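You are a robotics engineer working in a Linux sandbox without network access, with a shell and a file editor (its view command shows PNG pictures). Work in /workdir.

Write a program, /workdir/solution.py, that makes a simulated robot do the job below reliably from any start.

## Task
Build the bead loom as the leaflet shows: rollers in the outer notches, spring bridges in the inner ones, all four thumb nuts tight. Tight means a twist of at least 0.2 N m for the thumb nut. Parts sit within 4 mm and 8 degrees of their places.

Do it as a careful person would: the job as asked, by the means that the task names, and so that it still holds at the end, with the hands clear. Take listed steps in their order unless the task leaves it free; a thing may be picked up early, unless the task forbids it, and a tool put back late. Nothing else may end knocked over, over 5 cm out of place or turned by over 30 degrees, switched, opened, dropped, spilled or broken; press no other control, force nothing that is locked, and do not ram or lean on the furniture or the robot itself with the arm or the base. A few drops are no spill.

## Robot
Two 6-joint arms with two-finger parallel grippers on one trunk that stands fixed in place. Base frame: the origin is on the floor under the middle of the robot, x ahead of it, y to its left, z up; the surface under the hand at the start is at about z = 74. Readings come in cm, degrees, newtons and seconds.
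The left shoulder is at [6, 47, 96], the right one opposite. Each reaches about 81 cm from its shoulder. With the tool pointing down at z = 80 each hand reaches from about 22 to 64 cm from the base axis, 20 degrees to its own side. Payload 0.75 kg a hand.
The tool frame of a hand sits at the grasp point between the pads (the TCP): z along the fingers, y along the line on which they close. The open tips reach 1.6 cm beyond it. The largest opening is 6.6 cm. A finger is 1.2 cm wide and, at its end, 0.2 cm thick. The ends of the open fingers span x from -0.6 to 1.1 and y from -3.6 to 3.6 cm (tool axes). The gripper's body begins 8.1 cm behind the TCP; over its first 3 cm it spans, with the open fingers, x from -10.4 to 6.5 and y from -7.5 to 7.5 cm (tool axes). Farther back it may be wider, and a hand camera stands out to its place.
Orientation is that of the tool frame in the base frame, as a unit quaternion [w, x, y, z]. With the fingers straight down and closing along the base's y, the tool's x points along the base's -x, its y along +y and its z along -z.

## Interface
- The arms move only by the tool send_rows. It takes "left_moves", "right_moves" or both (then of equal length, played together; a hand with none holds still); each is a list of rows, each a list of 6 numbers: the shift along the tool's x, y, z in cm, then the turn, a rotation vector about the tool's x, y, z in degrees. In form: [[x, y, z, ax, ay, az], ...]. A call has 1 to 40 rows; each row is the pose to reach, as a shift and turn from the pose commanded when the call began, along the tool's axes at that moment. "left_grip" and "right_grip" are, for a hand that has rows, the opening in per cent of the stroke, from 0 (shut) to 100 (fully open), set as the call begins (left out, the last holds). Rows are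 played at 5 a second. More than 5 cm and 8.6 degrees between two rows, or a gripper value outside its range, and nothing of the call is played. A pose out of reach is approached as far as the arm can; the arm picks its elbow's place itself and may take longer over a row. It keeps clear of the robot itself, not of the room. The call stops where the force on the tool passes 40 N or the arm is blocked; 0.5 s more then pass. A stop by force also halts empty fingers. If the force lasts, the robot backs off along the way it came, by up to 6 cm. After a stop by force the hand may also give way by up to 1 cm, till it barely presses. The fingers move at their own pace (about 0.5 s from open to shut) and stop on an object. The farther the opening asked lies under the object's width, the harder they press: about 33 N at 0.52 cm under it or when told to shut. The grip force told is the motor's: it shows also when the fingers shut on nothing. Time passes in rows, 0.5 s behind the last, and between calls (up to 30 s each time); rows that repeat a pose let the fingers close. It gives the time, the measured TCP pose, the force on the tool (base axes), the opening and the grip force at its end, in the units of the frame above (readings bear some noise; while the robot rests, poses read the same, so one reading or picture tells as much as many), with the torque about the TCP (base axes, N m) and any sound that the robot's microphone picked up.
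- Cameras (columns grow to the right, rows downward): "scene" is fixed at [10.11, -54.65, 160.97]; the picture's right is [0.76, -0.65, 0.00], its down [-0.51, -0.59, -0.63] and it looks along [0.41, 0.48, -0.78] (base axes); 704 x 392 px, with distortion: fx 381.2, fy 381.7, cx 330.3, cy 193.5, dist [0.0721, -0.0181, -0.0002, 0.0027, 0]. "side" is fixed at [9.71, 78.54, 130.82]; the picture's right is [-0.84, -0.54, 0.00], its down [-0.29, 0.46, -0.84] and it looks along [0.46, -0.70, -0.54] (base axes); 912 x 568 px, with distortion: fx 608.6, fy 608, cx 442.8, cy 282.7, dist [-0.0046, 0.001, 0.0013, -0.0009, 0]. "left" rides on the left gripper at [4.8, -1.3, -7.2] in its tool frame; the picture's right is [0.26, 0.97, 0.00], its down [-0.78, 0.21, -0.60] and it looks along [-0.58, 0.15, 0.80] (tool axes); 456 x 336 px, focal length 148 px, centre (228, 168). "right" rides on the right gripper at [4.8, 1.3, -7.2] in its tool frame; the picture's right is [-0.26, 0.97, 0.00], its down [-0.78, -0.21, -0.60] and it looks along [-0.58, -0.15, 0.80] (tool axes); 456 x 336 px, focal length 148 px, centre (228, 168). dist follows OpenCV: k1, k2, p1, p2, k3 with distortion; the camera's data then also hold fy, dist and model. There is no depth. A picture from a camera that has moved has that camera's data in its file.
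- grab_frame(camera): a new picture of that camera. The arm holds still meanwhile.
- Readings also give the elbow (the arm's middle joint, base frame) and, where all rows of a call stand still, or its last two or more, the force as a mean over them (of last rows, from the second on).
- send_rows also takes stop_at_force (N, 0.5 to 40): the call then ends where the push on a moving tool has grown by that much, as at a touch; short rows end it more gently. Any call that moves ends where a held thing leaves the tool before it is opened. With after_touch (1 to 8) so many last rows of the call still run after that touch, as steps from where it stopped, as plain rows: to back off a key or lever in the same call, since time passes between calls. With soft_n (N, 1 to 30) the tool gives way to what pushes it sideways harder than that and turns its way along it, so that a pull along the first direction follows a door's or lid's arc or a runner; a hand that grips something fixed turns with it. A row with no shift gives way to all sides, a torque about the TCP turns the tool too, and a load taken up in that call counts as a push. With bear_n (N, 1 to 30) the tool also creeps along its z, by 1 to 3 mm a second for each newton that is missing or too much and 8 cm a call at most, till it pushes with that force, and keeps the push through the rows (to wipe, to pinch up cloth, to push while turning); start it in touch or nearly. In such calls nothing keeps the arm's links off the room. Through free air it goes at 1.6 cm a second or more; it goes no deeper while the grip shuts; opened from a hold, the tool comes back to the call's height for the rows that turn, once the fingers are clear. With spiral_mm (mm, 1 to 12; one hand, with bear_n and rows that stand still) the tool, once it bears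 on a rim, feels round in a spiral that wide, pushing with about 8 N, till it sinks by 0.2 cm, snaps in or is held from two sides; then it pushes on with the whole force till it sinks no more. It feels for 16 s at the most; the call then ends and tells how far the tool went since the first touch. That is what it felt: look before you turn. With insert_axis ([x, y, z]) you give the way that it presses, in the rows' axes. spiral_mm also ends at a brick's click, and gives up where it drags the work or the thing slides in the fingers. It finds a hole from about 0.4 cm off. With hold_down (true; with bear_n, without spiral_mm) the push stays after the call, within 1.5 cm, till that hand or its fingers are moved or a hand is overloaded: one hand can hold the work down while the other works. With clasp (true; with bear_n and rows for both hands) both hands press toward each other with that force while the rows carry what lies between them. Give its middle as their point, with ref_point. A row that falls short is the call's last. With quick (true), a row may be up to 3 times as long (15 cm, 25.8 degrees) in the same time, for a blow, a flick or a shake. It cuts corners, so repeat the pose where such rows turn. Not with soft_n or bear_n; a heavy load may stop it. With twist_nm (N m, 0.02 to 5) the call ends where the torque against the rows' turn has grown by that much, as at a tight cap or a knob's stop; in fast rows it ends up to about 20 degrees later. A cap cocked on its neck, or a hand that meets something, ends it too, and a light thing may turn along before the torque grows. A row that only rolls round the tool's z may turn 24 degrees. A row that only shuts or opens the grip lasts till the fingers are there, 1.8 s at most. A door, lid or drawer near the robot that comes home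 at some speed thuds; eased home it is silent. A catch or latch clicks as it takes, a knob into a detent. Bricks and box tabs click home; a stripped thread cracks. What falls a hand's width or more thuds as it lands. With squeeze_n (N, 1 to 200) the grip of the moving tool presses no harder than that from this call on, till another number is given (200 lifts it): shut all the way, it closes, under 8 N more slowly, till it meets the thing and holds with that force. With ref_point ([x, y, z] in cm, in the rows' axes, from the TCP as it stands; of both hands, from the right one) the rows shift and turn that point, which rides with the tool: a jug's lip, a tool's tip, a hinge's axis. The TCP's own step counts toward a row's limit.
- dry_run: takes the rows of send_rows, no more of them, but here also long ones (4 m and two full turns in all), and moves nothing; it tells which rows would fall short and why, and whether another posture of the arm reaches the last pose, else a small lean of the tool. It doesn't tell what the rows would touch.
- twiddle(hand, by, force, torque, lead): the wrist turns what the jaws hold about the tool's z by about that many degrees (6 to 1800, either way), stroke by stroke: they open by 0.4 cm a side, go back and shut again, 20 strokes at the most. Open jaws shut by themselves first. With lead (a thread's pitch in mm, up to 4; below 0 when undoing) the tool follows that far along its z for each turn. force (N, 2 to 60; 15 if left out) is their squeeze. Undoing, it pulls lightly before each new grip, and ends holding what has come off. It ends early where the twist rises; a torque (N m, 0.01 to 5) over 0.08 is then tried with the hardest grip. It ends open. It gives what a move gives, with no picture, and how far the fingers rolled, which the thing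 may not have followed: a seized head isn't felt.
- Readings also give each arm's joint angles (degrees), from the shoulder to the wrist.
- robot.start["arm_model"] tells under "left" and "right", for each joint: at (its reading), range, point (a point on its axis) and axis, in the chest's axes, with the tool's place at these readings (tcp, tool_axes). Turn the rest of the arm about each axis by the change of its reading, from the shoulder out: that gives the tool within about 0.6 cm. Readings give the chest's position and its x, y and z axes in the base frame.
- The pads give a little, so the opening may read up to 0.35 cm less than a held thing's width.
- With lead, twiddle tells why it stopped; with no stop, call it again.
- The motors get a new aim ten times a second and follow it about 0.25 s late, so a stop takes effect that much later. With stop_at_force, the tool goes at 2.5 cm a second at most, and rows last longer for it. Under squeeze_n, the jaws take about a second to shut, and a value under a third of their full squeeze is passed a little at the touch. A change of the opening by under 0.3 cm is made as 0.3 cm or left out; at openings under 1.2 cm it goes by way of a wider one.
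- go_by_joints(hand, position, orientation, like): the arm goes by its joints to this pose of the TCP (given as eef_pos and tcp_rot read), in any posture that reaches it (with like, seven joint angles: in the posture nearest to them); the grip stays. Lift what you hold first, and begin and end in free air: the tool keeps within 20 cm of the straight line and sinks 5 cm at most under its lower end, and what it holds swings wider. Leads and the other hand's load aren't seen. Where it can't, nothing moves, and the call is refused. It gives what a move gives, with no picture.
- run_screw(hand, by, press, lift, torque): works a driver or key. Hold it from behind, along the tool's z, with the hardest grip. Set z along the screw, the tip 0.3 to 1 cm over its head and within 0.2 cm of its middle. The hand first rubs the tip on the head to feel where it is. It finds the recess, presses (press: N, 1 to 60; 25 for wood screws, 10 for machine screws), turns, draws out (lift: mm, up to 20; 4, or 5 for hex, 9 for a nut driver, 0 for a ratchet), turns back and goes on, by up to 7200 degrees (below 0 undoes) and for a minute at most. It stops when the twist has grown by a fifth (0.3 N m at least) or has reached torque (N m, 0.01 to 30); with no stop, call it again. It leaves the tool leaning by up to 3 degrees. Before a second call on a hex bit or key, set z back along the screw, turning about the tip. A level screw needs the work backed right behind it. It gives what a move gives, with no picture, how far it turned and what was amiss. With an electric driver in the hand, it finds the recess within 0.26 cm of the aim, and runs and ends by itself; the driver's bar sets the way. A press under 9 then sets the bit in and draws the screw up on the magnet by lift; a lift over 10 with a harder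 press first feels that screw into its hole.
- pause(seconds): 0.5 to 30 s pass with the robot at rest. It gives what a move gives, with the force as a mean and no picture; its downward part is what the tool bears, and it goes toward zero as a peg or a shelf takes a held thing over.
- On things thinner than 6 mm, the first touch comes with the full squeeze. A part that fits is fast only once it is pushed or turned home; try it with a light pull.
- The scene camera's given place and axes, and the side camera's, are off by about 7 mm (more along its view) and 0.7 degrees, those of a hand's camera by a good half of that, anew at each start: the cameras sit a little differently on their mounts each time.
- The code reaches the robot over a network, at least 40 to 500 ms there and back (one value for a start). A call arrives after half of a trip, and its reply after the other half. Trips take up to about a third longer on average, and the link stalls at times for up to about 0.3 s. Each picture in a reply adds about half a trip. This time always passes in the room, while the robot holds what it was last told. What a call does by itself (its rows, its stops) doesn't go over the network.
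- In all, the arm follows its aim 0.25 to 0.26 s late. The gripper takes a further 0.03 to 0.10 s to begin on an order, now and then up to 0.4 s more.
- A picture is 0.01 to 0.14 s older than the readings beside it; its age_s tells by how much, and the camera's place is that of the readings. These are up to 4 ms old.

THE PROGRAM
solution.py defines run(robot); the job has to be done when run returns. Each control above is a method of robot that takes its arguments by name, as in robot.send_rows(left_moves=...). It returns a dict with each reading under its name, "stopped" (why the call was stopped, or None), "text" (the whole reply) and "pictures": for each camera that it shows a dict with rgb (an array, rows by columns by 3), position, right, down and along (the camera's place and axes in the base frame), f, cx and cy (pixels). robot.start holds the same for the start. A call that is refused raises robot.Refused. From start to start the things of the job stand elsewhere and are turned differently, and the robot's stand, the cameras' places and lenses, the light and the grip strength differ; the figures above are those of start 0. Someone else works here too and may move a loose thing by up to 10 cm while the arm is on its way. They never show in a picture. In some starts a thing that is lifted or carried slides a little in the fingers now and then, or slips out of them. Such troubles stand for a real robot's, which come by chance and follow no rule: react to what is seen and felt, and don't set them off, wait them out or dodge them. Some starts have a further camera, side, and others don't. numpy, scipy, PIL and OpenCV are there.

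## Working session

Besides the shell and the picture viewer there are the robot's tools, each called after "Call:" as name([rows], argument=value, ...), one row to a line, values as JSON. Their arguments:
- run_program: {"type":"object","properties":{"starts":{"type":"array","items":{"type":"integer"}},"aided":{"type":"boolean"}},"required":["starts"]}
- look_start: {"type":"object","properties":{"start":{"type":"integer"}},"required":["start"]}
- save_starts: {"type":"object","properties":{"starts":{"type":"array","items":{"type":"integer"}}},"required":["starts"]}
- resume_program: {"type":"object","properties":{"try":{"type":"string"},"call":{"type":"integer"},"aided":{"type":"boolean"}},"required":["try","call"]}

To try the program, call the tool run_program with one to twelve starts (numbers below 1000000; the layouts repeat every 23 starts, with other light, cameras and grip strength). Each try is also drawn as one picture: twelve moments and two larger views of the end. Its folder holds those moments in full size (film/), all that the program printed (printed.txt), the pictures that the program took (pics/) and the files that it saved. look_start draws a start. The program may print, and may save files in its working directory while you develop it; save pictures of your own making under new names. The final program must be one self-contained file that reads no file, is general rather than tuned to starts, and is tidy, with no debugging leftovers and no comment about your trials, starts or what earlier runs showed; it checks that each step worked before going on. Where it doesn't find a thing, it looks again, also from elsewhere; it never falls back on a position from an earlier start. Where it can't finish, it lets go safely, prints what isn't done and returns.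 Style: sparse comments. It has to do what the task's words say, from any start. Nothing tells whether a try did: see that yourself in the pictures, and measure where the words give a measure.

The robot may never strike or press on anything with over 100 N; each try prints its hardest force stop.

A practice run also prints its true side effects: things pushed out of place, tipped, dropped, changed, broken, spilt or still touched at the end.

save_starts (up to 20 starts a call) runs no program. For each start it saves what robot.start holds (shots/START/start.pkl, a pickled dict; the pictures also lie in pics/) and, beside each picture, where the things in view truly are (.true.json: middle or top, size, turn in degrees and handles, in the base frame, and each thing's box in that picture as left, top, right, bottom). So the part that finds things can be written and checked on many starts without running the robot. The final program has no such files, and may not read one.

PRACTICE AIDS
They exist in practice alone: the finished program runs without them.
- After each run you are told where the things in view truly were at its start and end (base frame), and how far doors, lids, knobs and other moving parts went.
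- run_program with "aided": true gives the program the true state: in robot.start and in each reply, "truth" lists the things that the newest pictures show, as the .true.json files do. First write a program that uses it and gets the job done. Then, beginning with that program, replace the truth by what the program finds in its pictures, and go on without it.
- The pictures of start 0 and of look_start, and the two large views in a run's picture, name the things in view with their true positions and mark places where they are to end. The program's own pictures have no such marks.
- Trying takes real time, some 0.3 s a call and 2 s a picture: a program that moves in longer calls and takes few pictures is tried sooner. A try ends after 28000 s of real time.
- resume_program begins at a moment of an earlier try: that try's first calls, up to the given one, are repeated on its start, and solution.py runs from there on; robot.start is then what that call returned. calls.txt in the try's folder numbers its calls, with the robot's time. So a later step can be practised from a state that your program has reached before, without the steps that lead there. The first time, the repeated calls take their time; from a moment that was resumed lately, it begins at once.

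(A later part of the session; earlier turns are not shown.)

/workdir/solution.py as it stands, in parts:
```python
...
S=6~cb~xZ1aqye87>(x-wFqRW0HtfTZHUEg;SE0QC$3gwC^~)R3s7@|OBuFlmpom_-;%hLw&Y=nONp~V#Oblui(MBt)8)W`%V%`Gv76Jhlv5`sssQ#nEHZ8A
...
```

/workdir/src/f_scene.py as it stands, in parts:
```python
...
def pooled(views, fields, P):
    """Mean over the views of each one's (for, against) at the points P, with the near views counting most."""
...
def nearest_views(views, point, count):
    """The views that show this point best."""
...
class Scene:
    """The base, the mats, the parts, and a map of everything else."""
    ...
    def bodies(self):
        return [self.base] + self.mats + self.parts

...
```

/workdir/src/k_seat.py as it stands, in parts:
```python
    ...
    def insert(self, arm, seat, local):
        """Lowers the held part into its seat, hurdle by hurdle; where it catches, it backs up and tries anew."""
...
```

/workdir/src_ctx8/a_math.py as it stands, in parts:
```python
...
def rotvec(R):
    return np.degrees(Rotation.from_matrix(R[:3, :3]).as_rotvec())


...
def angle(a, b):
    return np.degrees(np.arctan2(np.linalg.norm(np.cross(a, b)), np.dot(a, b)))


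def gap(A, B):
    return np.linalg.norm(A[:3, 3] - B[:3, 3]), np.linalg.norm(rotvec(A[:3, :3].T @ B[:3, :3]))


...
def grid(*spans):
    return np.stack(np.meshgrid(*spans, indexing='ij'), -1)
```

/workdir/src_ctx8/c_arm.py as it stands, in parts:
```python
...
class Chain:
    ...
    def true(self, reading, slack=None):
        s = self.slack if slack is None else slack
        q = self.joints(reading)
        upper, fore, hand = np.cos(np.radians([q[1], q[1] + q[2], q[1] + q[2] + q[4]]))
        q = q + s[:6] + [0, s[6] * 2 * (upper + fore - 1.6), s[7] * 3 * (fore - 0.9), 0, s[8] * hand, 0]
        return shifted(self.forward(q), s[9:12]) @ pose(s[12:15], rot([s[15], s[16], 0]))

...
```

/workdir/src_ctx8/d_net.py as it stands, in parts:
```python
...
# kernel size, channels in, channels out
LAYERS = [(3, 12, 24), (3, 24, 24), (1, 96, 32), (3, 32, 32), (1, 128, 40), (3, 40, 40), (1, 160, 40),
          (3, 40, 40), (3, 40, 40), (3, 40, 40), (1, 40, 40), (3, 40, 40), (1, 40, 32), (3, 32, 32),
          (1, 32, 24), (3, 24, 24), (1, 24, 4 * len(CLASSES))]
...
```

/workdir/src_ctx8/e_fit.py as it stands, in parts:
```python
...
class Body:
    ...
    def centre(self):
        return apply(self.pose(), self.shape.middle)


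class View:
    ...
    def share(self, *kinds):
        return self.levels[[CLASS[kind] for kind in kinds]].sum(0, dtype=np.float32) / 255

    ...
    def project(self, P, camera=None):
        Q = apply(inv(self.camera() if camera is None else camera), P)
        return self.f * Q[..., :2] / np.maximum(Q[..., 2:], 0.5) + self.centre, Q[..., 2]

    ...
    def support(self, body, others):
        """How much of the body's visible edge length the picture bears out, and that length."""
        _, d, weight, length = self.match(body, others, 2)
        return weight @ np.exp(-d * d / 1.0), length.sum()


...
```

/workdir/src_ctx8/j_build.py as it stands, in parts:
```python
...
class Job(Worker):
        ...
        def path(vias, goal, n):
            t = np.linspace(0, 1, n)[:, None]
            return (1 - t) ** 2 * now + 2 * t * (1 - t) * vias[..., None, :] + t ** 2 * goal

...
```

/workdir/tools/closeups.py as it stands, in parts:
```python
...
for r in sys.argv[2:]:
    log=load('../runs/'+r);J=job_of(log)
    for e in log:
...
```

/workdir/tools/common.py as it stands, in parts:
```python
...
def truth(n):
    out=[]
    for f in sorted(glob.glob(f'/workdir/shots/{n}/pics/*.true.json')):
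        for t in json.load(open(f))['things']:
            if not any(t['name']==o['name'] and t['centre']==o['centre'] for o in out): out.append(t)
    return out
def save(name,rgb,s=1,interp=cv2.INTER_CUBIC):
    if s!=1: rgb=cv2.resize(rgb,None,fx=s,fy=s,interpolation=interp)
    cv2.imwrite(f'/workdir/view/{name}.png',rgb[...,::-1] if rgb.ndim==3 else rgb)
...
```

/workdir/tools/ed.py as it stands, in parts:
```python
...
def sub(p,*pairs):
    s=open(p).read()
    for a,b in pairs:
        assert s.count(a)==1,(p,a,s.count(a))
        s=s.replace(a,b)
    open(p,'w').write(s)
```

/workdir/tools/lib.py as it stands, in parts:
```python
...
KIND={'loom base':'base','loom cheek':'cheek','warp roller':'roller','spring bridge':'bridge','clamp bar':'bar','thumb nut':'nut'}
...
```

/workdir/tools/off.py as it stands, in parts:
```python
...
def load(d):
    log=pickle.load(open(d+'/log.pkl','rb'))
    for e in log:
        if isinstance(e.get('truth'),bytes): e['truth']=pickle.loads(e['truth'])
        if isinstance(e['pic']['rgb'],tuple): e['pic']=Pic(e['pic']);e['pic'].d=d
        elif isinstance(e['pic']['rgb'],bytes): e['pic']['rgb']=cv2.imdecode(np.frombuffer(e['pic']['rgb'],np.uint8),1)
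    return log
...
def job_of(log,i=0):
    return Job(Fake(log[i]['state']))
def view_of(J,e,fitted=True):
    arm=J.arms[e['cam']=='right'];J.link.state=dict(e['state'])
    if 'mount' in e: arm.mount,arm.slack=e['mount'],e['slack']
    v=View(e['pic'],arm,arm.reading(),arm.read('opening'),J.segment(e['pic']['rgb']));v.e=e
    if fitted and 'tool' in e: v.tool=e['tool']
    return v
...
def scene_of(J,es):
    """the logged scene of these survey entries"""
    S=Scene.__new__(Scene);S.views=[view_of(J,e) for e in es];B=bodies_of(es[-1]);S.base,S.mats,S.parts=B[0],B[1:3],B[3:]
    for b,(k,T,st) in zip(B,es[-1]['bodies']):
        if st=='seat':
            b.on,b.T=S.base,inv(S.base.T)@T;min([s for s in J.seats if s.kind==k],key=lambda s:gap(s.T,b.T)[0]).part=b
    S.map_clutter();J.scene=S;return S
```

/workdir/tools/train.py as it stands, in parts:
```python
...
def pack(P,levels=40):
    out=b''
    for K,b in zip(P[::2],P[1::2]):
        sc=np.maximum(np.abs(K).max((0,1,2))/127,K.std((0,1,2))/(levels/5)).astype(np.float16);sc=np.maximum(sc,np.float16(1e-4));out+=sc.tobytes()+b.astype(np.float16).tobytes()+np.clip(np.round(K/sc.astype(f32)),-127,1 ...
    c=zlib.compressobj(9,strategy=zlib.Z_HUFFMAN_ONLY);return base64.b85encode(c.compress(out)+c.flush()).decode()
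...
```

```bash
cd /workdir; cat tools/train.py; cat runs/017_start7*/printed.txt | tail -30; free -m; ls data | wc -l; du -sh data runs; df -h /workdir | tail -1
```

```text
# python3 train.py steps lr out [init]
from lib import *
from scipy.linalg.blas import sgemm
from concurrent.futures import ThreadPoolExecutor
cv2.setNumThreads(1);f32=np.float32;NC=len(CLASSES)
ALLOW=np.zeros((NC,256),f32);ALLOW[:,255]=1;ALLOW[[0,1,2,3,10],254]=1
for c in range(NC): ALLOW[c,c]=ALLOW[c,20+c]=ALLOW[10,20+c]=1
LAYERS=[(3,12,24),(3,24,24),(1,96,32),(3,32,32),(1,128,56),(3,56,56),(1,224,64),(3,64,64),(3,64,64),(3,64,64),(1,64,56),(3,56,56),(1,56,32),(3,32,32),(1,32,24),(3,24,24),(1,24,4*NC)]
def widen(P,rng):
    Q=init(rng)
    for i in range(0,len(P),2):
        K=P[i];k,_,m,n=K.shape;M=Q[i].shape[2];g=4 if i//2 in(2,4,6) else 1
        N=Q[i].reshape(k,k,g,M//g,-1);N[...,:n]=0;N[:,:,:,:m//g,:n]=K.reshape(k,k,g,m//g,n);N[...,n:]*=.6;Q[i+1][:n]=P[i+1]
    return Q
def init(rng):
    P=[]
    for i,(k,m,n) in enumerate(LAYERS):
        g=.4 if (k==3 and m==n) else .5 if i>=10 else 1
        P+=[(rng.normal(0,g*np.sqrt(2/(k*k*m)),(k,k,m,n))).astype(f32),np.zeros(n,f32)]
    return P
def fold(x): N,h,w,c=x.shape;return x.reshape(N,h//2,2,w//2,2,c).swapaxes(2,3).reshape(N,h//2,w//2,4*c)
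def unfold(x): N,h,w,c=x.shape;return x.reshape(N,h,w,2,2,c//4).swapaxes(2,3).reshape(N,2*h,2*w,c//4)
def padded(x,d):
    N,h,w,c=x.shape;p=np.zeros((N,h+2*d,w+2*d,c),f32);p[:,d:-d,d:-d]=x;return p
def corr(p,K,d):
    N,H,W,c=p.shape;n=K.shape[-1];F=p.reshape(-1,c);o=d*W+d;M=len(F)-2*o;out=np.empty((len(F),n),f32);B=2048;tmp=np.empty((B,n),f32)
    offs=[i*d*W+j*d for i in range(3) for j in range(3)];K=K.reshape(9,c,n)
    for s in range(0,M,B):
        e=min(M,s+B);acc=out[o+s:o+e];np.matmul(F[s:e],K[0],out=acc);t=tmp[:e-s]
        for k in range(1,9): np.matmul(F[s+offs[k]:e+offs[k]],K[k],out=t);acc+=t
    return out.reshape(N,H,W,n)[:,d:-d,d:-d]
class Net:
    def __init__(s,P): s.P=P
    def conv(s,x,relu,d=1):
        i=s.i;s.i+=2;K,b=s.P[i],s.P[i+1]
        if len(K)==1: p=x;y=(x.reshape(-1,x.shape[-1])@K[0,0]).reshape(*x.shape[:3],-1);y+=b
        else: p=padded(x,d);y=corr(p,K,d)+b
        if relu: np.maximum(y,0,out=y)
        def back(g,need=True):
            if relu: g=g*(y>0)
            G=g.reshape(-1,g.shape[-1]);s.G[i+1]=np.ones(len(G),f32)@G
            if len(K)==1: s.G[i]=(p.reshape(len(G),-1).T@G)[None,None];return (G@K[0,0].T).reshape(p.shape)
            q=padded(g,d);W=p.shape[2];F=p.reshape(-1,p.shape[-1]);Q=q.reshape(len(F),-1);o=d*W+d;M=len(F)-2*o;acc=np.zeros(K.shape,f32)
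            for a in range(0,M,1024):
                e=min(M,a+1024)
                for u in range(3):
                    for v in range(3): k=u*d*W+v*d;acc[u,v]+=F[a+k:e+k].T@Q[o+a:o+e]
            s.G[i]=acc
            if need: return corr(q,np.ascontiguousarray(K[::-1,::-1].swapaxes(2,3)),d)
        return y,back
    def run(s,x,lab=None,wt=None):
        s.i=0;s.G=[None]*len(s.P);sk=[];T=[]
        for l in range(3):
            a,b1=s.conv(fold(x),1);r,b2=s.conv(a,1);x=a+r;sk.append(x);T.append((b1,b2))
        x,bd=s.conv(fold(x),1);mid=[]
        for d in(1,2,4): r,b=s.conv(x,1,d);x=x+r;mid.append(b)
        U=[]
        for k in sk[::-1]:
            y,b1=s.conv(x,0);x=k+np.array([cv2.resize(m,k.shape[2:0:-1]) for m in y]);r,b2=s.conv(x,1);x=x+r;U.append((b1,b2))
        y,bo=s.conv(x,0);N,h,w,_=y.shape;z=np.ascontiguousarray(y.reshape(-1,NC).T);z-=z.max(0);np.exp(z,out=z);z/=z.sum(0)
        if lab is None: return unfold(z.T.reshape(N,h,w,-1))
        L=fold(lab[...,None]).ravel();Wt=fold(wt[...,None]).ravel()*(L<255);q=(z+f32(1e-20))*ALLOW.take(L,1);p=q.sum(0);Wt=(Wt/len(L)).astype(f32)
        loss=-(Wt*np.log(p)).sum();q/=p;z-=q;z*=Wt;g=bo(np.ascontiguousarray(z.T).reshape(y.shape));gs=[]
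        for b1,b2 in U[::-1]:
            g=g+b2(g);gs.append(g);k=np.array([.25,.75,.75,.25],f32)
            g=b1(np.array([cv2.sepFilter2D(m,-1,k,k,anchor=(1,1),borderType=cv2.BORDER_REPLICATE)[::2,::2] for m in g]))
        for b in mid[::-1]: g=g+b(g)
        g=unfold(bd(g))
        for l in(2,1,0):
            g=g+gs[l];g=g+T[l][1](g);g=T[l][0](g,l>0) if l==0 else unfold(T[l][0](g))
        return loss,s.G
def prep(rgb):
    x=np.log(rgb+f32(12));g=x.mean(-1,keepdims=True);return (1.5*(g-4.6)+4*(x-g)).astype(f32)
def pack(P,levels=40):
    out=b''
    for K,b in zip(P[::2],P[1::2]):
        sc=np.maximum(np.abs(K).max((0,1,2))/127,K.std((0,1,2))/(levels/5)).astype(np.float16);sc=np.maximum(sc,np.float16(1e-4));out+=sc.tobytes()+b.astype(np.float16).tobytes()+np.clip(np.round(K/sc.astype(f32)),-127,127).astype(np.int8).tobytes()
    c=zlib.compressobj(9,strategy=zlib.Z_HUFFMAN_ONLY);return base64.b85encode(c.compress(out)+c.flush()).decode()
CW,CH=224,160
def sample_one(rng,D):
    R,L=D[rng.choice(len(D),p=PW)];i=rng.integers(len(R));rgb,lab=np.array(R[i]),np.array(L[i])
    if rng.random()<PASTE:
        for _ in range(rng.integers(1,6)):
            j=int(np.clip(i+rng.integers(-8,9),0,len(R)-1));c=rng.integers(5,10);n,cc,st,cen=cv2.connectedComponentsWithStats((L[j]==c).astype(np.uint8))
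            if n<2: continue
            k=1+st[1:,4].argmax();tg=np.argwhere(lab[:240:4,::4]==rng.choice([4,1,1]))*4 if rng.random()<.8 else []
            y,x=tg[rng.integers(len(tg))] if len(tg) else (rng.uniform(20,220),rng.uniform(100,356))
            M=cv2.getRotationMatrix2D(tuple(cen[k]),rng.uniform(0,360),rng.uniform(.8,1.6));M[:,2]+=np.array([x,y])-cen[k]
            m=cv2.warpAffine((cc==k).astype(f32),M,(456,336))*(lab<10);rgb=(rgb*(1-m[...,None])+m[...,None]*cv2.warpAffine(np.array(R[j]),M,(456,336))).astype(np.uint8);lab[m>.5]=c
    r=rng.random();pts=np.argwhere(lab[::3,::3]==rng.integers(5,10))*3 if r<.6 else []
    c=pts[rng.integers(len(pts))][::-1]+rng.uniform(-1,1,2)*[80,55] if len(pts) else np.array([rng.uniform(90,366),rng.uniform(60,270) if r>.85 else rng.uniform(60,160)])
    c=np.clip(c,[90,60],[366,276]);plain=rng.random()<.4
    if plain: M=np.array([[1.,0,0],[0,1,0]]);c=np.clip(c,[CW/2,CH/2],[456-CW/2,336-CH/2]).round()
    else: M=cv2.getRotationMatrix2D(tuple(map(float,c)),rng.normal(0,12) if rng.random()<.7 else rng.uniform(0,360),np.exp(rng.uniform(-.25,.35)))
    M[:,2]+=np.array([CW/2,CH/2])-c
    im=cv2.warpAffine(rgb,M,(CW,CH),flags=cv2.INTER_CUBIC,borderMode=cv2.BORDER_REPLICATE).astype(f32);lb=cv2.warpAffine(lab,M,(CW,CH),flags=cv2.INTER_NEAREST,borderValue=255)
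    if rng.random()<.5: im,lb=im[:,::-1],lb[:,::-1]
    if rng.random()<.4: im=cv2.GaussianBlur(im,(0,0),rng.uniform(.4,1.1))
    g=im.mean(2,keepdims=True);im=np.maximum(g+(im-g)*f32(np.exp(rng.normal(0,.13))),0)
    t=rng.normal(0,.05);im=255*(im/255)**f32(np.exp(rng.normal(0,.1)))*(np.exp(rng.normal(0,.2)+rng.normal(0,.025,3)+[t,0,-t])).astype(f32)
    if rng.random()<.3: im=im*np.exp(cv2.resize(rng.normal(0,.15,(4,5)).astype(f32),(CW,CH),interpolation=cv2.INTER_CUBIC))[...,None]
    if rng.random()<.5: im=im+rng.standard_normal(im.shape,f32)*f32(rng.uniform(0,5))
    lb=np.ascontiguousarray(lb);part=((lb>=5)&(lb<=9)).astype(np.uint8);k=np.ones((5,5));edge=(cv2.dilate(lb,k)!=cv2.erode(lb,k))&(cv2.dilate(lb,k)<11)
    return prep(np.clip(im,0,255)),lb,(1+3*cv2.dilate(part,np.ones((9,9)))+2*edge).astype(f32)
def load_data(files):
    D=[]
    for f in files:
        c=f[:-4]
        if not os.path.exists(c+'_r.npy') or os.path.getmtime(c+'_r.npy')<os.path.getmtime(f): d=np.load(f);np.save(c+'_r.npy',d['rgb']);np.save(c+'_l.npy',d['lab'])
        D.append((np.load(c+'_r.npy',mmap_mode='r'),np.load(c+'_l.npy',mmap_mode='r')))
    return D
def iou(P,D,n=20):
    C=np.zeros((NC,NC))
    for R,L in D:
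        for i in range(0,len(R),max(1,len(R)//n)):
            p=Net(P).run(prep(np.pad(R[i],[(0,0),(0,8),(0,0)],'edge'))[None])[0,:,:456].argmax(-1);m=L[i]<NC;C+=np.bincount(L[i][m].astype(int)*NC+p[m],minlength=NC*NC).reshape(NC,NC)
    return np.diag(C)/(C.sum(0)+C.sum(1)-np.diag(C)+1)
if __name__=='__main__':
    steps,lr,out=int(sys.argv[1]),float(sys.argv[2]),sys.argv[3];rng=np.random.default_rng();P=widen(pickle.load(open(sys.argv[4],'rb')),rng) if len(sys.argv)>4 else init(rng)
    fs=sorted(glob.glob('/workdir/data/*.npz'));val=[f for f in fs if any(v in f for v in os.environ.get('VAL','006_start20').split(','))];D=load_data([f for f in fs if f not in val]);V=load_data(val)
    PW=np.array([len(r) for r,_ in D],float)**.5;PW/=PW.sum();PASTE=float(os.environ.get('PASTE',.3));NT=int(os.environ.get('NT',2))
    m=[np.zeros_like(p) for p in P];v=[np.zeros_like(p) for p in P];rngs=rng.spawn(NT);pool=ThreadPoolExecutor(NT);t0=time.time();run=0
    def work(r):
        S=[sample_one(r,D) for _ in range(6//NT)];return Net(P).run(*[np.array(a) for a in zip(*S)])
    for t in range(1,steps+1):
        res=list(pool.map(work,rngs));G=[sum(g)/NT for g in zip(*[r[1] for r in res])];run+=sum(r[0] for r in res)/NT
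        nrm=np.sqrt(sum((g*g).sum() for g in G));avg=nrm if t==1 else .98*avg+.02*min(nrm,3*avg);k=f32(min(1,1.5*avg/nrm));a=lr*min(1,t/150)*min(1,(1-t/steps)/.6+.01)
        for p,g,mm,vv in zip(P,G,m,v):
            g=g*k;mm+=.1*(g-mm);vv+=.01*(g*g-vv);p-=f32(a)*(mm/f32(1-.9**t)/(np.sqrt(vv/f32(1-.99**t))+1e-8)+(.03*p if p.ndim>1 else 0))
        if t%1000==0 or t==steps or t==20:
            print(t,'%.0fs loss %.3f'%(time.time()-t0,run/(t%1000 or 1000)),iou(P,V) if V else '',flush=True);run=0;pickle.dump(P,open(out,'wb'))
    open(out+'.txt','w').write(pack(P))
Again: the fingers did not close on the bar
Again: the bar does not sit down
Again: no loose nut is in sight
The loom is built and all four nuts are tight.
seated ccccrrbbbbbbnnnn cpu 311 ['236036']
Again: the bridge does not sit down
Again: no loose bridge is in sight
Again: the bridge is no longer where it was
Again: the bridge does not look as it should
Again: no loose bridge is in sight
Again: no loose bridge is in sight
Again: the bridge does not look as it should
Again: the bridge does not look as it should
Not done: 2 bridge(s) not in place, 4 bar(s) not in place, 4 nut(s) not in place, 4 nut(s) not tight
seated ccccrr---------- cpu 291 ['231120']
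Again: there is no way to take the cheek
Again: there is no way to take a cheek
Again: there is no way to take a cheek
Again: there is no way to take the cheek
Again: there is no way to take a cheek
Again: there is no way to take the cheek
Again: there is no way to take the cheek
Again: there is no way to take the cheek
Not done: 1 cheek(s) not in place, 2 roller(s) not in place, 2 bridge(s) not in place, 4 bar(s) not in place, 4 nut(s) not in place, 4 nut(s) not tight
seated -ccc------------ cpu 409 ['229352']
Again: the cheek has slipped out
Again: the hand was stopped: stopped in row 7 (right hand): the force on the tool passed its limit at 49 N (the readings are from after the stop); the commanded pose is now the measured one
Again: the bar is no longer where it was
The loom is built and all four nuts are tight.
seated ccccrrbbbbbbnnnn cpu 267 ['233292']
               total        used        free      shared  buff/cache   available
Mem:            3984         551        1346          13        2340        3432
Swap:              0           0           0
153
2.8G	data
2.8G	runs
/dev/vda        252G  7.2G   74G   9% /
```

```bash
cd /workdir; cp nets/n3.pkl nets/n3a.pkl; cp nets/net.txt nets/net_n2.txt; cd tools; python3 - <<'E'
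from train import *
open('../nets/net.txt','w').write(pack(pickle.load(open('../nets/n3a.pkl','rb'))))
E
cd ..; PYTHONPATH=tools python3 - <<'E'
from ed import *
sub('src/d_net.py',("""(1, 128, 40), (3, 40, 40), (1, 160, 40),
          (3, 40, 40), (3, 40, 40), (3, 40, 40), (1, 40, 40), (3, 40, 40), (1, 40, 32), (3, 32, 32),""","""(1, 128, 56), (3, 56, 56), (1, 224, 64),
          (3, 64, 64), (3, 64, 64), (3, 64, 64), (1, 64, 56), (3, 56, 56), (1, 56, 32), (3, 32, 32),"""))
E
ls -la nets/net.txt; cat tools/t_scene.py; cat build.sh; cat tools/label2.py
```

```text
-rw-r--r-- 1 agent agent 189772 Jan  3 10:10 nets/net.txt
from lib import *
NET=Segmenter(open(os.environ.get('NET','/workdir/nets/n1.pkl.txt')).read())
def views_of(log,pick):
    arms={};views=[]
    for h in('left','right'):
        es=[e for e in log if e['cam']==h and pick(e,h)];a=arms[h]=Chain(es[0]['state'],h);vs=[View(e['pic'],a,reading_of(e['state'],h),e['state'][h+'_opening'],NET(e['pic']['rgb'])) for e in es]
        a.mount=find_mount(sorted([v for v in vs if v.opening>1],key=lambda v:-v.opening),given_mount(es[0]['pic'],vs[0].reading));views+=vs
    return arms,views
def axis_err(k,A,B):
    i=0 if k=='roller' else 2;t=angle(A[:3,i],B[:3,i]);t=min(t,180-t) if k in('roller','bar') else t;y=angle(A[:3,0],B[:3,0])
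    return t,(0 if k=='nut' else min(y,180-y))
def topview(sc,views,s=.2):
    G=grid(np.arange(90,14,-s),np.arange(76,-76,-s),[74.5])[:,:,0];im=np.stack([pooled(views,[(v.rgb[...,c]/255*v.clear,(1-v.rgb[...,c]/255)*v.clear) for v in views],G)[0] for c in range(3)],-1)*255
    im=np.ascontiguousarray(im.astype(np.uint8))
    for z,col in((74.5,(255,0,0)),(79,(255,0,255)),(86,(0,0,255))):
        m=(sc.clutter((G*[1,1,0]+[0,0,z]).reshape(-1,3)).reshape(G.shape[:2])<0).astype(np.uint8);im[(m-cv2.erode(m,np.ones((3,3))))>0]=col
    for b in sc.bodies():
        P=apply(b.pose(),b.shape.edges[:,:3]);i=np.clip(((90-P[:,0])/s).astype(int),0,len(im)-1);j=np.clip(((76-P[:,1])/s).astype(int),0,im.shape[1]-1);im[i,j]=PAL[CLASS[b.kind]]
    im[int((90-sc.front)/s)]=(0,255,0);return im
def job(d):
    log=pickle.load(open(d+'/log.pkl','rb'));f=pickle.load(open(d+'/fit.pkl','rb'));t=time.time()
    arms,views=views_of(log,lambda e,h:e['state'][h+'_eef_pos'][2]>86.3);sc=Scene(views);tr=[Body(k,T) for k,T in f['bodies']]
    me=max(gap(arms[h].mount,f['mounts'][h])[0] for h in arms);A=np.array([b.centre() for b in sc.bodies()]);out=[];used=set()
    pairs=[(b,min([o for o in sc.bodies() if o.kind==b.kind] or [sc.base],key=lambda o:np.linalg.norm(o.centre()-b.centre()))) for b in tr if b.kind!='leaflet']
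    good=[(a,b) for a,b in pairs if np.linalg.norm(a.centre()-b.centre())<2];P,Q=[np.array([p[i].centre()[:2]@[1,1j] for p in good]) for i in(0,1)];r=np.vdot(Q-Q.mean(),P-P.mean());r/=abs(r);E=[]
    for a,b in pairs:
        e=abs((b.centre()[:2]@[1,1j]-Q.mean())*r+P.mean()-a.centre()[:2]@[1,1j]);ez=b.centre()[2]-a.centre()[2];tl,y=axis_err(a.kind,a.T,b.T);E.append([e,abs(ez)])
        if e>.35 or abs(ez)>.25 or tl>8 or y>5: out.append('%s%s e%.1f z%.1f t%.0f(%.0f) y%.0f'%(a.kind,a.centre()[:2].round(),e,ez,tl,angle(a.T[:3,2],Z),y))
    print(d[-8:],len(views),'%.0fs n%d mount %.2f med'%(time.time()-t,len(sc.parts),me),np.median(E,0),'front',sc.front,(sc.mats[0].T[0,3]-23.8).round(1),'|',' | '.join(out),flush=True)
    return topview(sc,views)
if __name__=='__main__':
    from multiprocessing import Pool
    cv2.setNumThreads(1)
    with Pool(2) as P: R=P.map(job,sys.argv[1:],1)
    save('m',mosaic(R[:6],2))
#!/bin/bash
# build.sh [extra files]: solution.py = src + weights + extras
cd /workdir
{ cat src/[a-y]_*.py; printf '\n\n# the segmenter'"'"'s weights\nWEIGHTS = """\n'; fold -w 120 ${NET:-nets/net.txt}; printf '\n"""\n'; for f in "$@"; do cat $f; done; } > solution.py
python3 -c "compile(open('solution.py').read(),'s','exec')" && wc -c solution.py
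"""labels from dev logs of aided runs: believed bodies checked against the truth"""
from off import *
def truth_hyps(t):
    k=KIND[t['name']];S=SHAPES[k];R=rot(Z*(t['yaw']+(90 if k in('roller','bridge') else 0)));tl=t['tilt']
    if k=='roller' or tl<=1: Rs=[R]
    elif k=='nut': Rs=[rot(heading(a)*tl) for a in range(0,360,30)] if tl<179 else [UPSIDE_DOWN]
    else: Rs=[rot(heading(a+t['yaw'])*tl)@R for a in range(0,360,45)]
    return k,[pose(np.array(t['centre'])-R@S.middle,R) for R in Rs]
def key(t): return (t['name'],*np.round(t['centre'],0),round(t['yaw']/6),round(t['tilt']/6))
def matched(v,e):
    B=bodies_of(e);st=[s for _,_,s in e['bodies']];tr=[t for t in e['truth'] if t['name'] in KIND];out=B[:3];pri={};q=[]
    tb=[t for t in tr if t['name']=='loom base'];d=np.zeros(3);pairs=[]
    if tb:
        d=(B[0].centre()-tb[0]['centre'])*[1,1,0];dy=(rotvec(B[0].T)[2]-tb[0]['yaw']+90)%180-90;c0=np.array(tb[0]['centre'])
        if np.linalg.norm(d)>1.6 or abs(dy)>3 or tb[0]['tilt']>1: return None
    else: return None
    left=[t for t in tr if t['name']!='loom base']
    for b in B[3:]:
        c=[t for t in left if KIND[t['name']]==b.kind and np.linalg.norm(b.centre()-d-t['centre'])<1.5]
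        if c: pairs.append((np.array(c[0]['centre'])-c0,b.centre()-d-c[0]['centre']))
    w=(sum(np.cross(r,m)[2] for r,m in pairs)+np.radians(dy)*300)/(sum(r[:2]@r[:2] for r,_ in pairs)+300)
    def where(t): return np.array(t['centre'])+d+w*np.cross(Z,t['centre']-c0)
    for b,s in zip(B[3:],st[3:]):
        c=[t for t in left if KIND[t['name']]==b.kind];t=min(c,key=lambda t:np.linalg.norm(b.centre()-where(t))) if c else None
        dist=np.linalg.norm(b.centre()-where(t)) if t else 99
        tl=angle(b.T[:3,2],Z);tl=min(tl,180-tl) if b.kind=='bar' else tl;tt=t and (min(t['tilt'],180-t['tilt']) if b.kind=='bar' else t['tilt'])
        if dist<(.45 if s=='seat' else .8) and (b.kind=='roller' or abs(tl-tt)<(8 if b.kind!='nut' else 12)):
            left.remove(t);out.append(b)
            if s!='held':
                if s=='seat': b.T=shifted(b.T,(where(t)-b.centre())*[.6,.6,1])
                pri[b]=(b.T,[.1,.1,.06,1.5,1.5,2.5],np.eye(3))
        elif dist>2.5 and b.kind=='nut' and len(e['truth'])>=16: out.append(b);q.append(b)
        elif dist>2.5 and not v.inside(*v.project(b.centre()),-30): out.append(b)
    if pri: adjust([v],list(pri),pri,[3,2,2],out,play=0)
    f,l=v.support(B[0],out)
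    if f<.4*l-10: return None
    for m in B[1:3]:
        f,l=v.support(m,out)
        if f<.35*l-15: return None
    return out,[(t,where(t)) for t in left],q
def try_pose(v,k,T,out):
    b=Body(k,T);adjust([v],[b],{b:(b.T,[.2,.2,.1,2,2,2],np.eye(3))},[4,3,2],out,play=0);return b,*v.support(b,out)
def hyps(t,p): k,H=truth_hyps(t);return k,[shifted(T,p-t['centre']) for T in H]
def label_view(v,M,votes):
    out,left,q=M;doubt=[]
    for t,p in left:
        k,H=hyps(t,p);V=votes.get(key(t))
        if V is None or len(V)!=len(H): doubt.append((p,SHAPES[k].radius+.4));continue
        sc=V[:,0]/(V[:,1]+5);i=sc.argmax();b,f,l=try_pose(v,k,H[i],out)
        if sc[i]>(.3 if len(H)==1 else .45 if V[i,1]>300 else .55) and f>.2*l-3: out.append(b)
        else: doubt.append((p,SHAPES[k].radius+.4))
    for b in q:
        f,l=v.support(b,out)
        if f<.55*l: out.remove(b);doubt.append((b.centre(),2.2))
    lab=make_label(v,out,doubt);idx,_=render(v,out);free=(idx<0)&(lab!=10)&(lab!=255)
    lf=v.prob[CLASS['leaflet']];lab[free&(lf>.1)]=254;lab[free&(lf>.7)]=3
    if sum(b.kind=='nut' for b in out)<4: lab[cv2.dilate((v.prob[CLASS['nut']]>.3).astype(np.uint8),np.ones((5,5))).astype(bool)&(lab!=9)&(lab!=10)]=255
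    return lab
def job(d):
    log=load(d);J=job_of(log);ims=[];labs=[];votes={};todo=[];ns=sum(bool(e.get('survey')) for e in log)
    for e in log:
        if not e.get('bodies') or not e.get('truth'): continue
        v=view_of(J,e);M=matched(v,e)
        if M is None: continue
        hard=False
        for t,p in M[1]:
            if not v.inside(*v.project(p),-25): continue
            k,H=hyps(t,p);V=votes.setdefault(key(t),np.zeros((len(H),2)));hard|=np.linalg.norm(p-v.camera()[:3,3])<35
            if len(V)==len(H) and V[:,1].max()<700: V+=[try_pose(v,k,T,M[0])[1:] for T in H]
        if hard or not e.get('survey') or rng.random()<50/ns: todo.append((e,M))
    for e,M in todo: ims.append(e['pic']['rgb']);labs.append(label_view(view_of(J,e),M,votes))
    k=len(ims)//85+1
    for i in range(k): np.savez_compressed('/workdir/data/'+os.path.basename(d)+'_%d.npz'%i,rgb=np.array(ims[i*len(ims)//k:(i+1)*len(ims)//k]),lab=np.array(labs[i*len(ims)//k:(i+1)*len(ims)//k]))
    print(d,len(log),len(ims),[(k[0][-6:],*map(int,k[1:4]),round(float((V[:,0]/(V[:,1]+5)).max()),2)) for k,V in votes.items() if V[:,1].max()>200],flush=True)
rng=np.random.default_rng(0)
if __name__=='__main__':
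    from multiprocessing import Pool
    cv2.setNumThreads(1)
    with Pool(2) as P: P.map(job,sys.argv[1:],1)
```

```bash
cd /workdir/tools; cat > t_survey.py <<'E'
"""redo the surveys of logs with the present code; compare with truth.  t_survey.py run [k..]"""
from off import *
def surveys(log):
    es=[e for e in log if e.get('survey')];return [es[i:i+20] for i in range(0,len(es),20)]
def check(S,truth):
    tr=[t for t in truth if t['name'] in KIND];tb=[t for t in tr if t['name']=='loom base'];d=(S.base.centre()-tb[0]['centre'])*[1,1,0] if tb else 0;out=[];left=[t for t in tr if t['name']!='loom base']
    for b in S.parts:
        c=[t for t in left if KIND[t['name']]==b.kind];t=min(c,key=lambda t:np.linalg.norm(b.centre()-d-t['centre'])) if c else None;e=np.linalg.norm(b.centre()-d-t['centre']) if t else 99
        if e<2.5:
            left.remove(t);tl=angle(b.T[:3,2],Z);tt=t['tilt']
            if b.kind=='bar': tl,tt=min(tl,180-tl),min(tt,180-tt)
            if e>1.0 or abs(b.centre()[2]-t['centre'][2])>.35 or b.kind!='roller' and abs(tl-tt)>10: out.append('%s%s e%.1f t%.0f(%.0f)'%(b.kind,b.centre().round(1),e,tl,tt))
        elif not(b.kind=='nut' and len(tr)>=16): out.append('PHANTOM %s%s'%(b.kind,b.centre().round()))
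    return out+['MISSED %s%s t%d'%(KIND[t['name']],t['centre'],t['tilt']) for t in left]
def redo(log,es):
    J=job_of(log);B=scene_of(J,es);views=[view_of(J,e,False) for e in es];J.scene=Scene(views,B);return J
def alltruth(es):
    out=[]
    for e in es:
        for t in e['truth'] or []:
            if not any(t['name']==o['name'] and np.linalg.norm(np.subtract(t['centre'],o['centre']))<.5 for o in out): out.append(t)
    return out
if __name__=='__main__':
    for a in sys.argv[1:]:
        d,_,ks=a.partition(':');log=load('../runs/'+d);SS=surveys(log)
        for k in map(int,ks.split(',')) if ks else range(len(SS)):
            t=time.time();J=redo(log,SS[k]);print(d,k,SS[k][-1]['n'],len(J.scene.parts),'%.0fs'%(time.time()-t),check(J.scene,alltruth(SS[k])),flush=True)
E
python3 t_survey.py 017_start76 017_start75
```

```text
017_start76 0 43 16 38s []
017_start76 1 102 15 40s ['MISSED bridge[40.4, 15.8, 75.5] t0']
017_start76 2 161 14 38s ['MISSED bridge[40.4, 15.8, 75.5] t0', 'MISSED cheek[68.8, -49.3, 75.3] t95']
017_start76 3 495 14 30s ['MISSED bridge[40.4, 15.8, 75.5] t0', 'MISSED bridge[52.9, -21.8, 75.5] t0']
017_start76 4 537 14 29s ['MISSED bridge[40.4, 15.8, 75.5] t0', 'MISSED bridge[52.9, -21.8, 75.5] t0']
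017_start76 5 585 15 33s ['MISSED bridge[52.9, -21.8, 75.5] t0']
017_start76 6 634 14 34s ['MISSED bridge[40.4, 15.8, 75.5] t0', 'MISSED bridge[52.9, -21.8, 75.5] t0']
017_start76 7 676 14 33s ['MISSED bridge[40.4, 15.8, 75.5] t0', 'MISSED bridge[52.9, -21.8, 75.5] t0']
017_start76 8 718 14 35s ['MISSED bridge[40.4, 15.8, 75.5] t0', 'MISSED bridge[52.9, -21.8, 75.5] t0']
017_start76 9 767 14 33s ['MISSED bridge[40.4, 15.8, 75.5] t0', 'MISSED bridge[52.9, -21.8, 75.5] t0']
017_start75 0 43 16 36s []
017_start75 1 102 12 39s ['MISSED bridge[55.7, -41.5, 76.3] t0', 'MISSED cheek[63.8, -31.1, 77.5] t0', 'MISSED bar[58.1, -31.0, 75.3] t0', 'MISSED cheek[63.6, -41.5, 77.5] t0']
017_start75 2 311 16 32s []
017_start75 3 366 16 34s []
017_start75 4 609 16 32s []
017_start75 5 698 16 31s []
017_start75 6 1013 16 28s []
```

```bash
cd /workdir/tools; grep survey ../runs/017_start7[56]/dev.txt | cut -c1-120; cat > t_top.py <<'E'
"""top view of a survey + the best views of a point: t_top.py run k x,y,z kind"""
from t_survey import *
log=load('../runs/'+sys.argv[1]);es=surveys(log)[int(sys.argv[2])];J=job_of(log);S=scene_of(J,es);views=S.views;p=np.array(eval(sys.argv[3]));s=.25
G=grid(np.arange(90,14,-s),np.arange(76,-76,-s),[74.5])[:,:,0]
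im=(np.stack([pooled(views,[(v.rgb[...,c]/255*v.clear,(1-v.rgb[...,c]/255)*v.clear) for v in views],G)[0] for c in range(3)],-1)*255).astype(np.uint8)
top=pooled(views,[(v.share('table','mat','base'),v.share('other','leaflet')) for v in views],G)[0];m=ndimage.uniform_filter(top,50)>.3
im2=np.stack([top*255,top*255,m*255],-1).astype(np.uint8);rows=[[],[]]
for v in nearest_views(views,p,6):
    u=v.project(p)[0];c=lambda a:cv2.resize(cv2.getRectSubPix(a,(68,68),tuple(map(float,u.round()+.5))),(202,202),interpolation=cv2.INTER_CUBIC)
    rows[0].append(c(v.rgb));rows[1].append(c(np.einsum('chw,cd->hwd',v.levels/255,np.array(PAL)[:11].astype(float)).clip(0,255).astype(np.uint8)))
R=[np.hstack([im,im2])]+[np.hstack(r) for r in rows];W=max(r.shape[1] for r in R);save('a',np.vstack([np.pad(r,[(0,0),(0,W-r.shape[1]),(0,0)]) for r in R]))
E
python3 t_top.py 017_start76 3 40.4,15.8,75.5; cp ../view/a.png ../view/b.png; python3 t_top.py 017_start75 1 63.8,-31.1,77.5
```

```text
../runs/017_start75/dev.txt:[44 77s] survey 16 base [ 46.6   -5.69 -11.25] stretch 68.4 front 29.0 [[47.1, -5.9, -11.0]]
../runs/017_start75/dev.txt:[103 209s] survey 14 base [ 36.89  -6.1  -78.41] stretch 54.9 front 29.0 [[37.4, -6.4, -78.0
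../runs/017_start75/dev.txt:[312 610s] survey 15 base [ 36.54  -6.89 -77.78] stretch 55.3 front 29.0 [[36.9, -7.1, -78.0
../runs/017_start75/dev.txt:[367 735s] survey 16 base [ 36.34  -6.83 -77.72] stretch 55.1 front 29.0 [[36.9, -7.1, -78.0
../runs/017_start75/dev.txt:[610 1146s] survey 16 base [ 36.47  -6.81 -77.84] stretch 55.2 front 29.0 [[36.9, -7.1, -78.
../runs/017_start75/dev.txt:[699 1307s] survey 16 base [ 36.48  -6.83 -77.59] stretch 55.1 front 29.0 [[37.0, -7.1, -78.
../runs/017_start75/dev.txt:[1014 1846s] survey 16 base [ 36.34  -5.37 -81.22] stretch 54.5 front 29.0 [[36.8, -5.7, -81
../runs/017_start76/dev.txt:[44 79s] survey 16 base [53.77 -7.24 -3.48] stretch 73.5 front 30.0 [[53.7, -6.9, 177.0]] [-
../runs/017_start76/dev.txt:[103 210s] survey 15 base [ 46.23  -6.14 -26.25] stretch 66.3 front 29.0 [[46.3, -5.8, 154.0
../runs/017_start76/dev.txt:[162 347s] survey 16 base [ 36.15  -5.1  -78.91] stretch 53.8 front 29.0 [[36.1, -5.0, 102.0
../runs/017_start76/dev.txt:[496 970s] survey 14 base [ 35.79  -5.62 -79.32] stretch 54.0 front 28.0 [[36.0, -5.4, 101.0
../runs/017_start76/dev.txt:[538 1067s] survey 16 base [ 36.02  -5.69 -79.2 ] stretch 54.2 front 29.0 [[36.0, -5.4, 101.
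../runs/017_start76/dev.txt:[586 1170s] survey 16 base [ 35.84  -5.64 -79.18] stretch 54.1 front 29.0 [[36.0, -5.4, 101.
../runs/017_start76/dev.txt:[635 1276s] survey 14 base [ 35.86  -5.58 -79.24] stretch 54.0 front 28.0 [[36.0, -5.4, 101.
../runs/017_start76/dev.txt:[677 1360s] survey 14 base [ 35.87  -5.69 -79.26] stretch 54.1 front 28.0 [[36.0, -5.4, 101.
../runs/017_start76/dev.txt:[719 1450s] survey 15 base [ 36.03  -5.76 -79.3 ] stretch 54.3 front 29.0 [[36.0, -5.4, 101.
../runs/017_start76/dev.txt:[768 1549s] survey 15 base [ 35.98  -5.62 -79.34] stretch 54.2 front 28.0 [[36.0, -5.4, 101.
```

View /workdir/view/b.png

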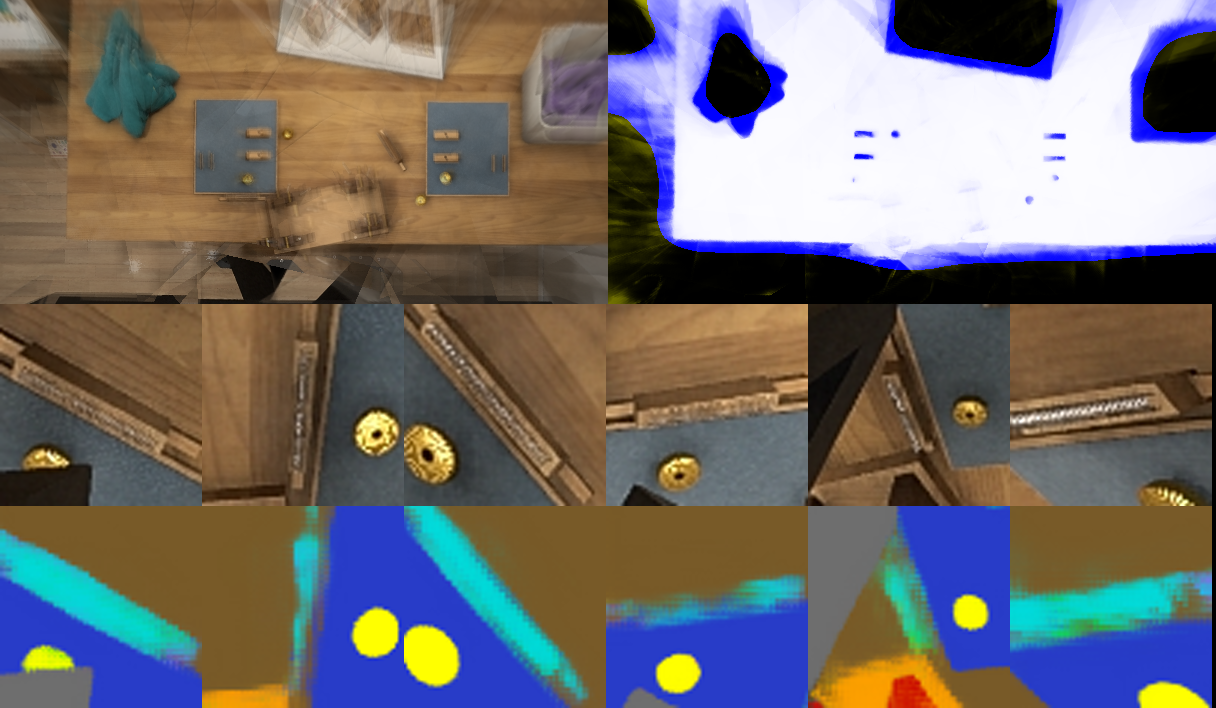

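View /workdir/view/a.png

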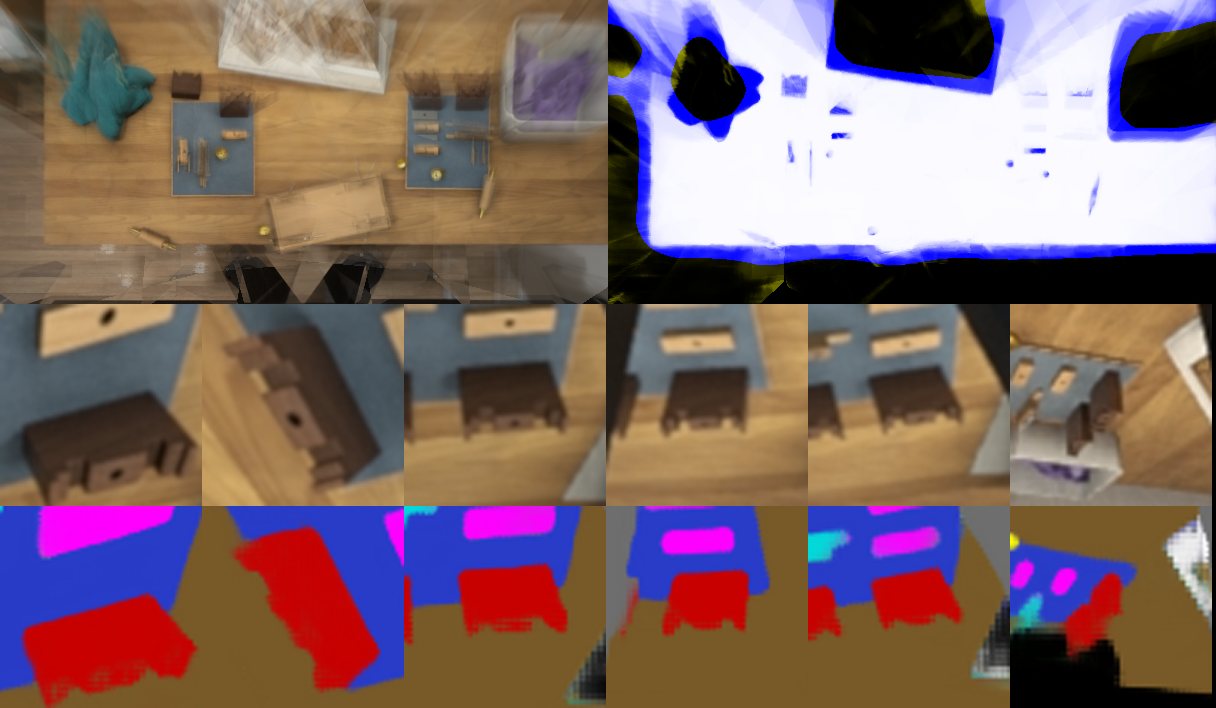

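```bash
cd /workdir/tools; cat > /tmp/d1.py <<'E'
import sys;sys.path.insert(0,'/workdir/tools')
from t_survey import *
np.set_printoptions(precision=2,suppress=True,linewidth=200)
old=Scene.locate
def loc(s,kind,p,views,guess=None):
    r=old(s,kind,p,views,guess)
    if r[1][1]<.6 or r[1][2]<.4: print(kind,p,r[0] and r[0].centre(),r[0] and r[0].T[2,:3],np.array(r[1]))
    return r
Scene.locate=loc
for d,k in eval(sys.argv[1]):
    log=load('../runs/'+d);es=surveys(log)[k];J=redo(log,es);S=J.scene
    for m in S.mats+[S.base]: print(m.kind,m.T[:2,3],rotvec(m.T),np.sum([v.support(m,S.bodies()) for v in S.views],0))
    print(np.array([gap(v.tool,v.arm.true(v.reading)) for v in S.views]).T)
    print([a.slack for a in J.arms])
E
python3 /tmp/d1.py "[('017_start75',1),('017_start76',3),('017_start76',2)]"
```

```text
cheek [ 64.5  -31.5   77.15] [ 63.31 -30.52  77.47] [0.01 0.03 1.  ] [9.08 0.23 0.52]
cheek [ 64.5  -41.    77.15] [ 64.87 -41.27  75.6 ] [-0.05  0.99 -0.14] [13.91  0.34  0.32]
cheek [ 65.   -42.5   77.15] [ 64.73 -41.24  76.12] [-0.03  1.    0.06] [13.67  0.3   0.33]
roller [30.  37.  75.4] [30.3  37.81 75.08] [-0.01 -0.    1.  ] [10.36  0.44  0.5 ]
bridge [ 55.5  -41.    75.84] [ 55.28 -41.08  76.17] [-0.02  0.06  1.  ] [4.51 0.19 0.53]
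bridge [ 55.5  -39.5   75.84] [ 55.29 -41.02  76.15] [0.02 0.05 1.  ] [3.19 0.13 0.52]
bridge [ 55.5  -42.5   75.84] [ 55.28 -41.08  76.17] [-0.02  0.06  1.  ] [4.51 0.19 0.53]
bar [ 58.   -30.5   74.95] [ 57.5  -30.47  75.34] [ 0.   -0.01  1.  ] [1.83 0.11 0.53]
bar [ 58.   -32.    74.95] [ 57.45 -30.5   75.64] [-0.    1.    0.02] [1.9  0.13 0.35]
bar [ 58.   -29.    74.95] [ 57.5  -30.47  75.34] [ 0.   -0.01  1.  ] [1.83 0.11 0.53]
mat [52.67 23.13] [ 0.01 -0.05  0.19] [2149.81 2810.22]
mat [ 54.59 -35.75] [ 0.   -0.01 -0.61] [1582.4  2305.09]
base [36.84 -5.97] [  0.     0.02 -78.21] [3075.67 3966.84]
[[0.56 0.25 0.1  0.07 0.11 0.14 0.13 0.14 0.18 0.17 0.16 0.14 0.3  0.16 1.32 0.35 0.14 0.17 0.15 0.14]
 [1.59 0.51 0.19 0.18 0.2  0.22 0.39 0.46 0.23 0.29 0.45 0.29 0.46 0.66 2.93 0.58 0.25 0.46 0.37 0.11]]
[array([ 0.34, -0.33,  0.18,  0.  ,  1.91,  2.24, -0.12,  0.1 ,  0.1 , -0.01,  0.26, -0.07, -0.03, -0.03, -0.  , -0.2 , -0.09]), array([-0.58,  0.4 , -1.  ,  3.69,  1.7 ,  1.05,  0.05, -0.04, -1.51,  0.01, -0.26,  0.09,  0.  , -0.02,  0.14,  0.09, -0.15])]
bridge [40.5  17.5  75.84] [40.48 15.44 75.36] [-0.01 -0.    1.  ] [5.01 0.25 0.82]
bridge [40.5  16.   75.84] [40.47 15.5  75.37] [0. 0. 1.] [3.77 0.19 0.82]
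bridge [40.5  14.5  75.84] [40.47 15.5  75.37] [0. 0. 1.] [3.77 0.19 0.82]
nut [56.5  4.5 75.1] [56.47  4.2  74.64] [0. 0. 1.] [3.83 0.55 0.78]
mat [ 52.82 -40.98] [ 0.   -0.04 -0.32] [1853.07 2231.44]
mat [53.4  17.09] [ 0.04 -0.06 -0.47] [2180.98 2669.71]
base [35.8  -5.72] [ -0.03   0.03 -79.4 ] [1483.94 1837.24]
[[0.11 0.16 0.   0.   0.09 0.16 0.19 0.12 0.19 0.12 0.09 0.05 0.17 0.16 0.12 0.08 0.18 0.1  0.17 0.05]
 [0.26 0.23 0.   0.   0.17 0.21 0.14 0.31 0.4  0.25 0.16 0.24 0.47 0.56 0.41 0.35 0.29 0.42 0.48 0.43]]
[array([-0.04, -0.03,  0.38, -2.05, -2.25,  3.61, -0.03, -0.04, -0.01, -0.01,  0.22,  0.19, -0.01, -0.02, -0.05, -0.02, -0.03]), array([-0.5 ,  0.13,  0.14,  0.99,  0.84,  1.07,  0.13,  0.01,  0.03,  0.01, -0.22,  0.14,  0.01,  0.03, -0.02,  0.09, -0.09])]
cheek [ 63.5  -33.    77.15] [ 63.7  -32.7   77.43] [ 0. -0.  1.] [22.7   0.6   0.75]
cheek [ 67.   -47.5   77.15] [ 68.21 -49.51  75.26] [-0.06  0.99 -0.09] [6.98 0.19 0.55]
cheek [ 67.   -49.    77.15] [ 68.21 -49.51  75.26] [-0.06  0.99 -0.09] [6.98 0.19 0.55]
cheek [ 65.5  -48.5   77.15] [ 68.13 -49.35  75.17] [0.09 0.99 0.1 ] [7.57 0.2  0.46]
bridge [40.5  18.   75.84] [40.71 15.58 75.29] [0.01 0.03 1.  ] [3.31 0.16 0.76]
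bridge [40.5  16.5  75.84] [40.71 15.58 75.29] [0.01 0.03 1.  ] [3.31 0.16 0.76]
bridge [40.5  15.   75.84] [40.64 17.07 75.49] [-0.01  0.08  1.  ] [1.09 0.05 0.5 ]
mat [53.65 17.25] [ 0.03 -0.06 -0.49] [2258.05 2784.26]
mat [ 53.18 -40.83] [-0.01 -0.03 -0.36] [1795.01 2277.77]
base [36.2  -5.11] [  0.01   0.02 -78.94] [2743.62 3207.43]
[[0.12 0.06 0.   0.   0.1  0.13 0.17 0.03 0.14 0.12 0.09 0.08 0.1  0.06 0.03 0.03 0.07 0.06 0.07 0.07]
 [0.38 0.18 0.   0.   0.23 0.3  0.18 0.36 0.37 0.3  0.17 0.14 0.47 0.1  0.31 0.17 0.11 0.2  0.18 0.22]]
[array([ 0.25, -0.16,  0.13, -1.92, -1.94,  3.7 ,  0.11,  0.02,  0.03, -0.01,  0.16,  0.06,  0.  , -0.  , -0.02, -0.04, -0.05]), array([-0.6 ,  0.43, -0.53,  0.99,  0.89,  0.88, -0.09, -0.01,  0.08,  0.01, -0.16,  0.17, -0.01,  0.01, -0.03,  0.01,  0.02])]
```

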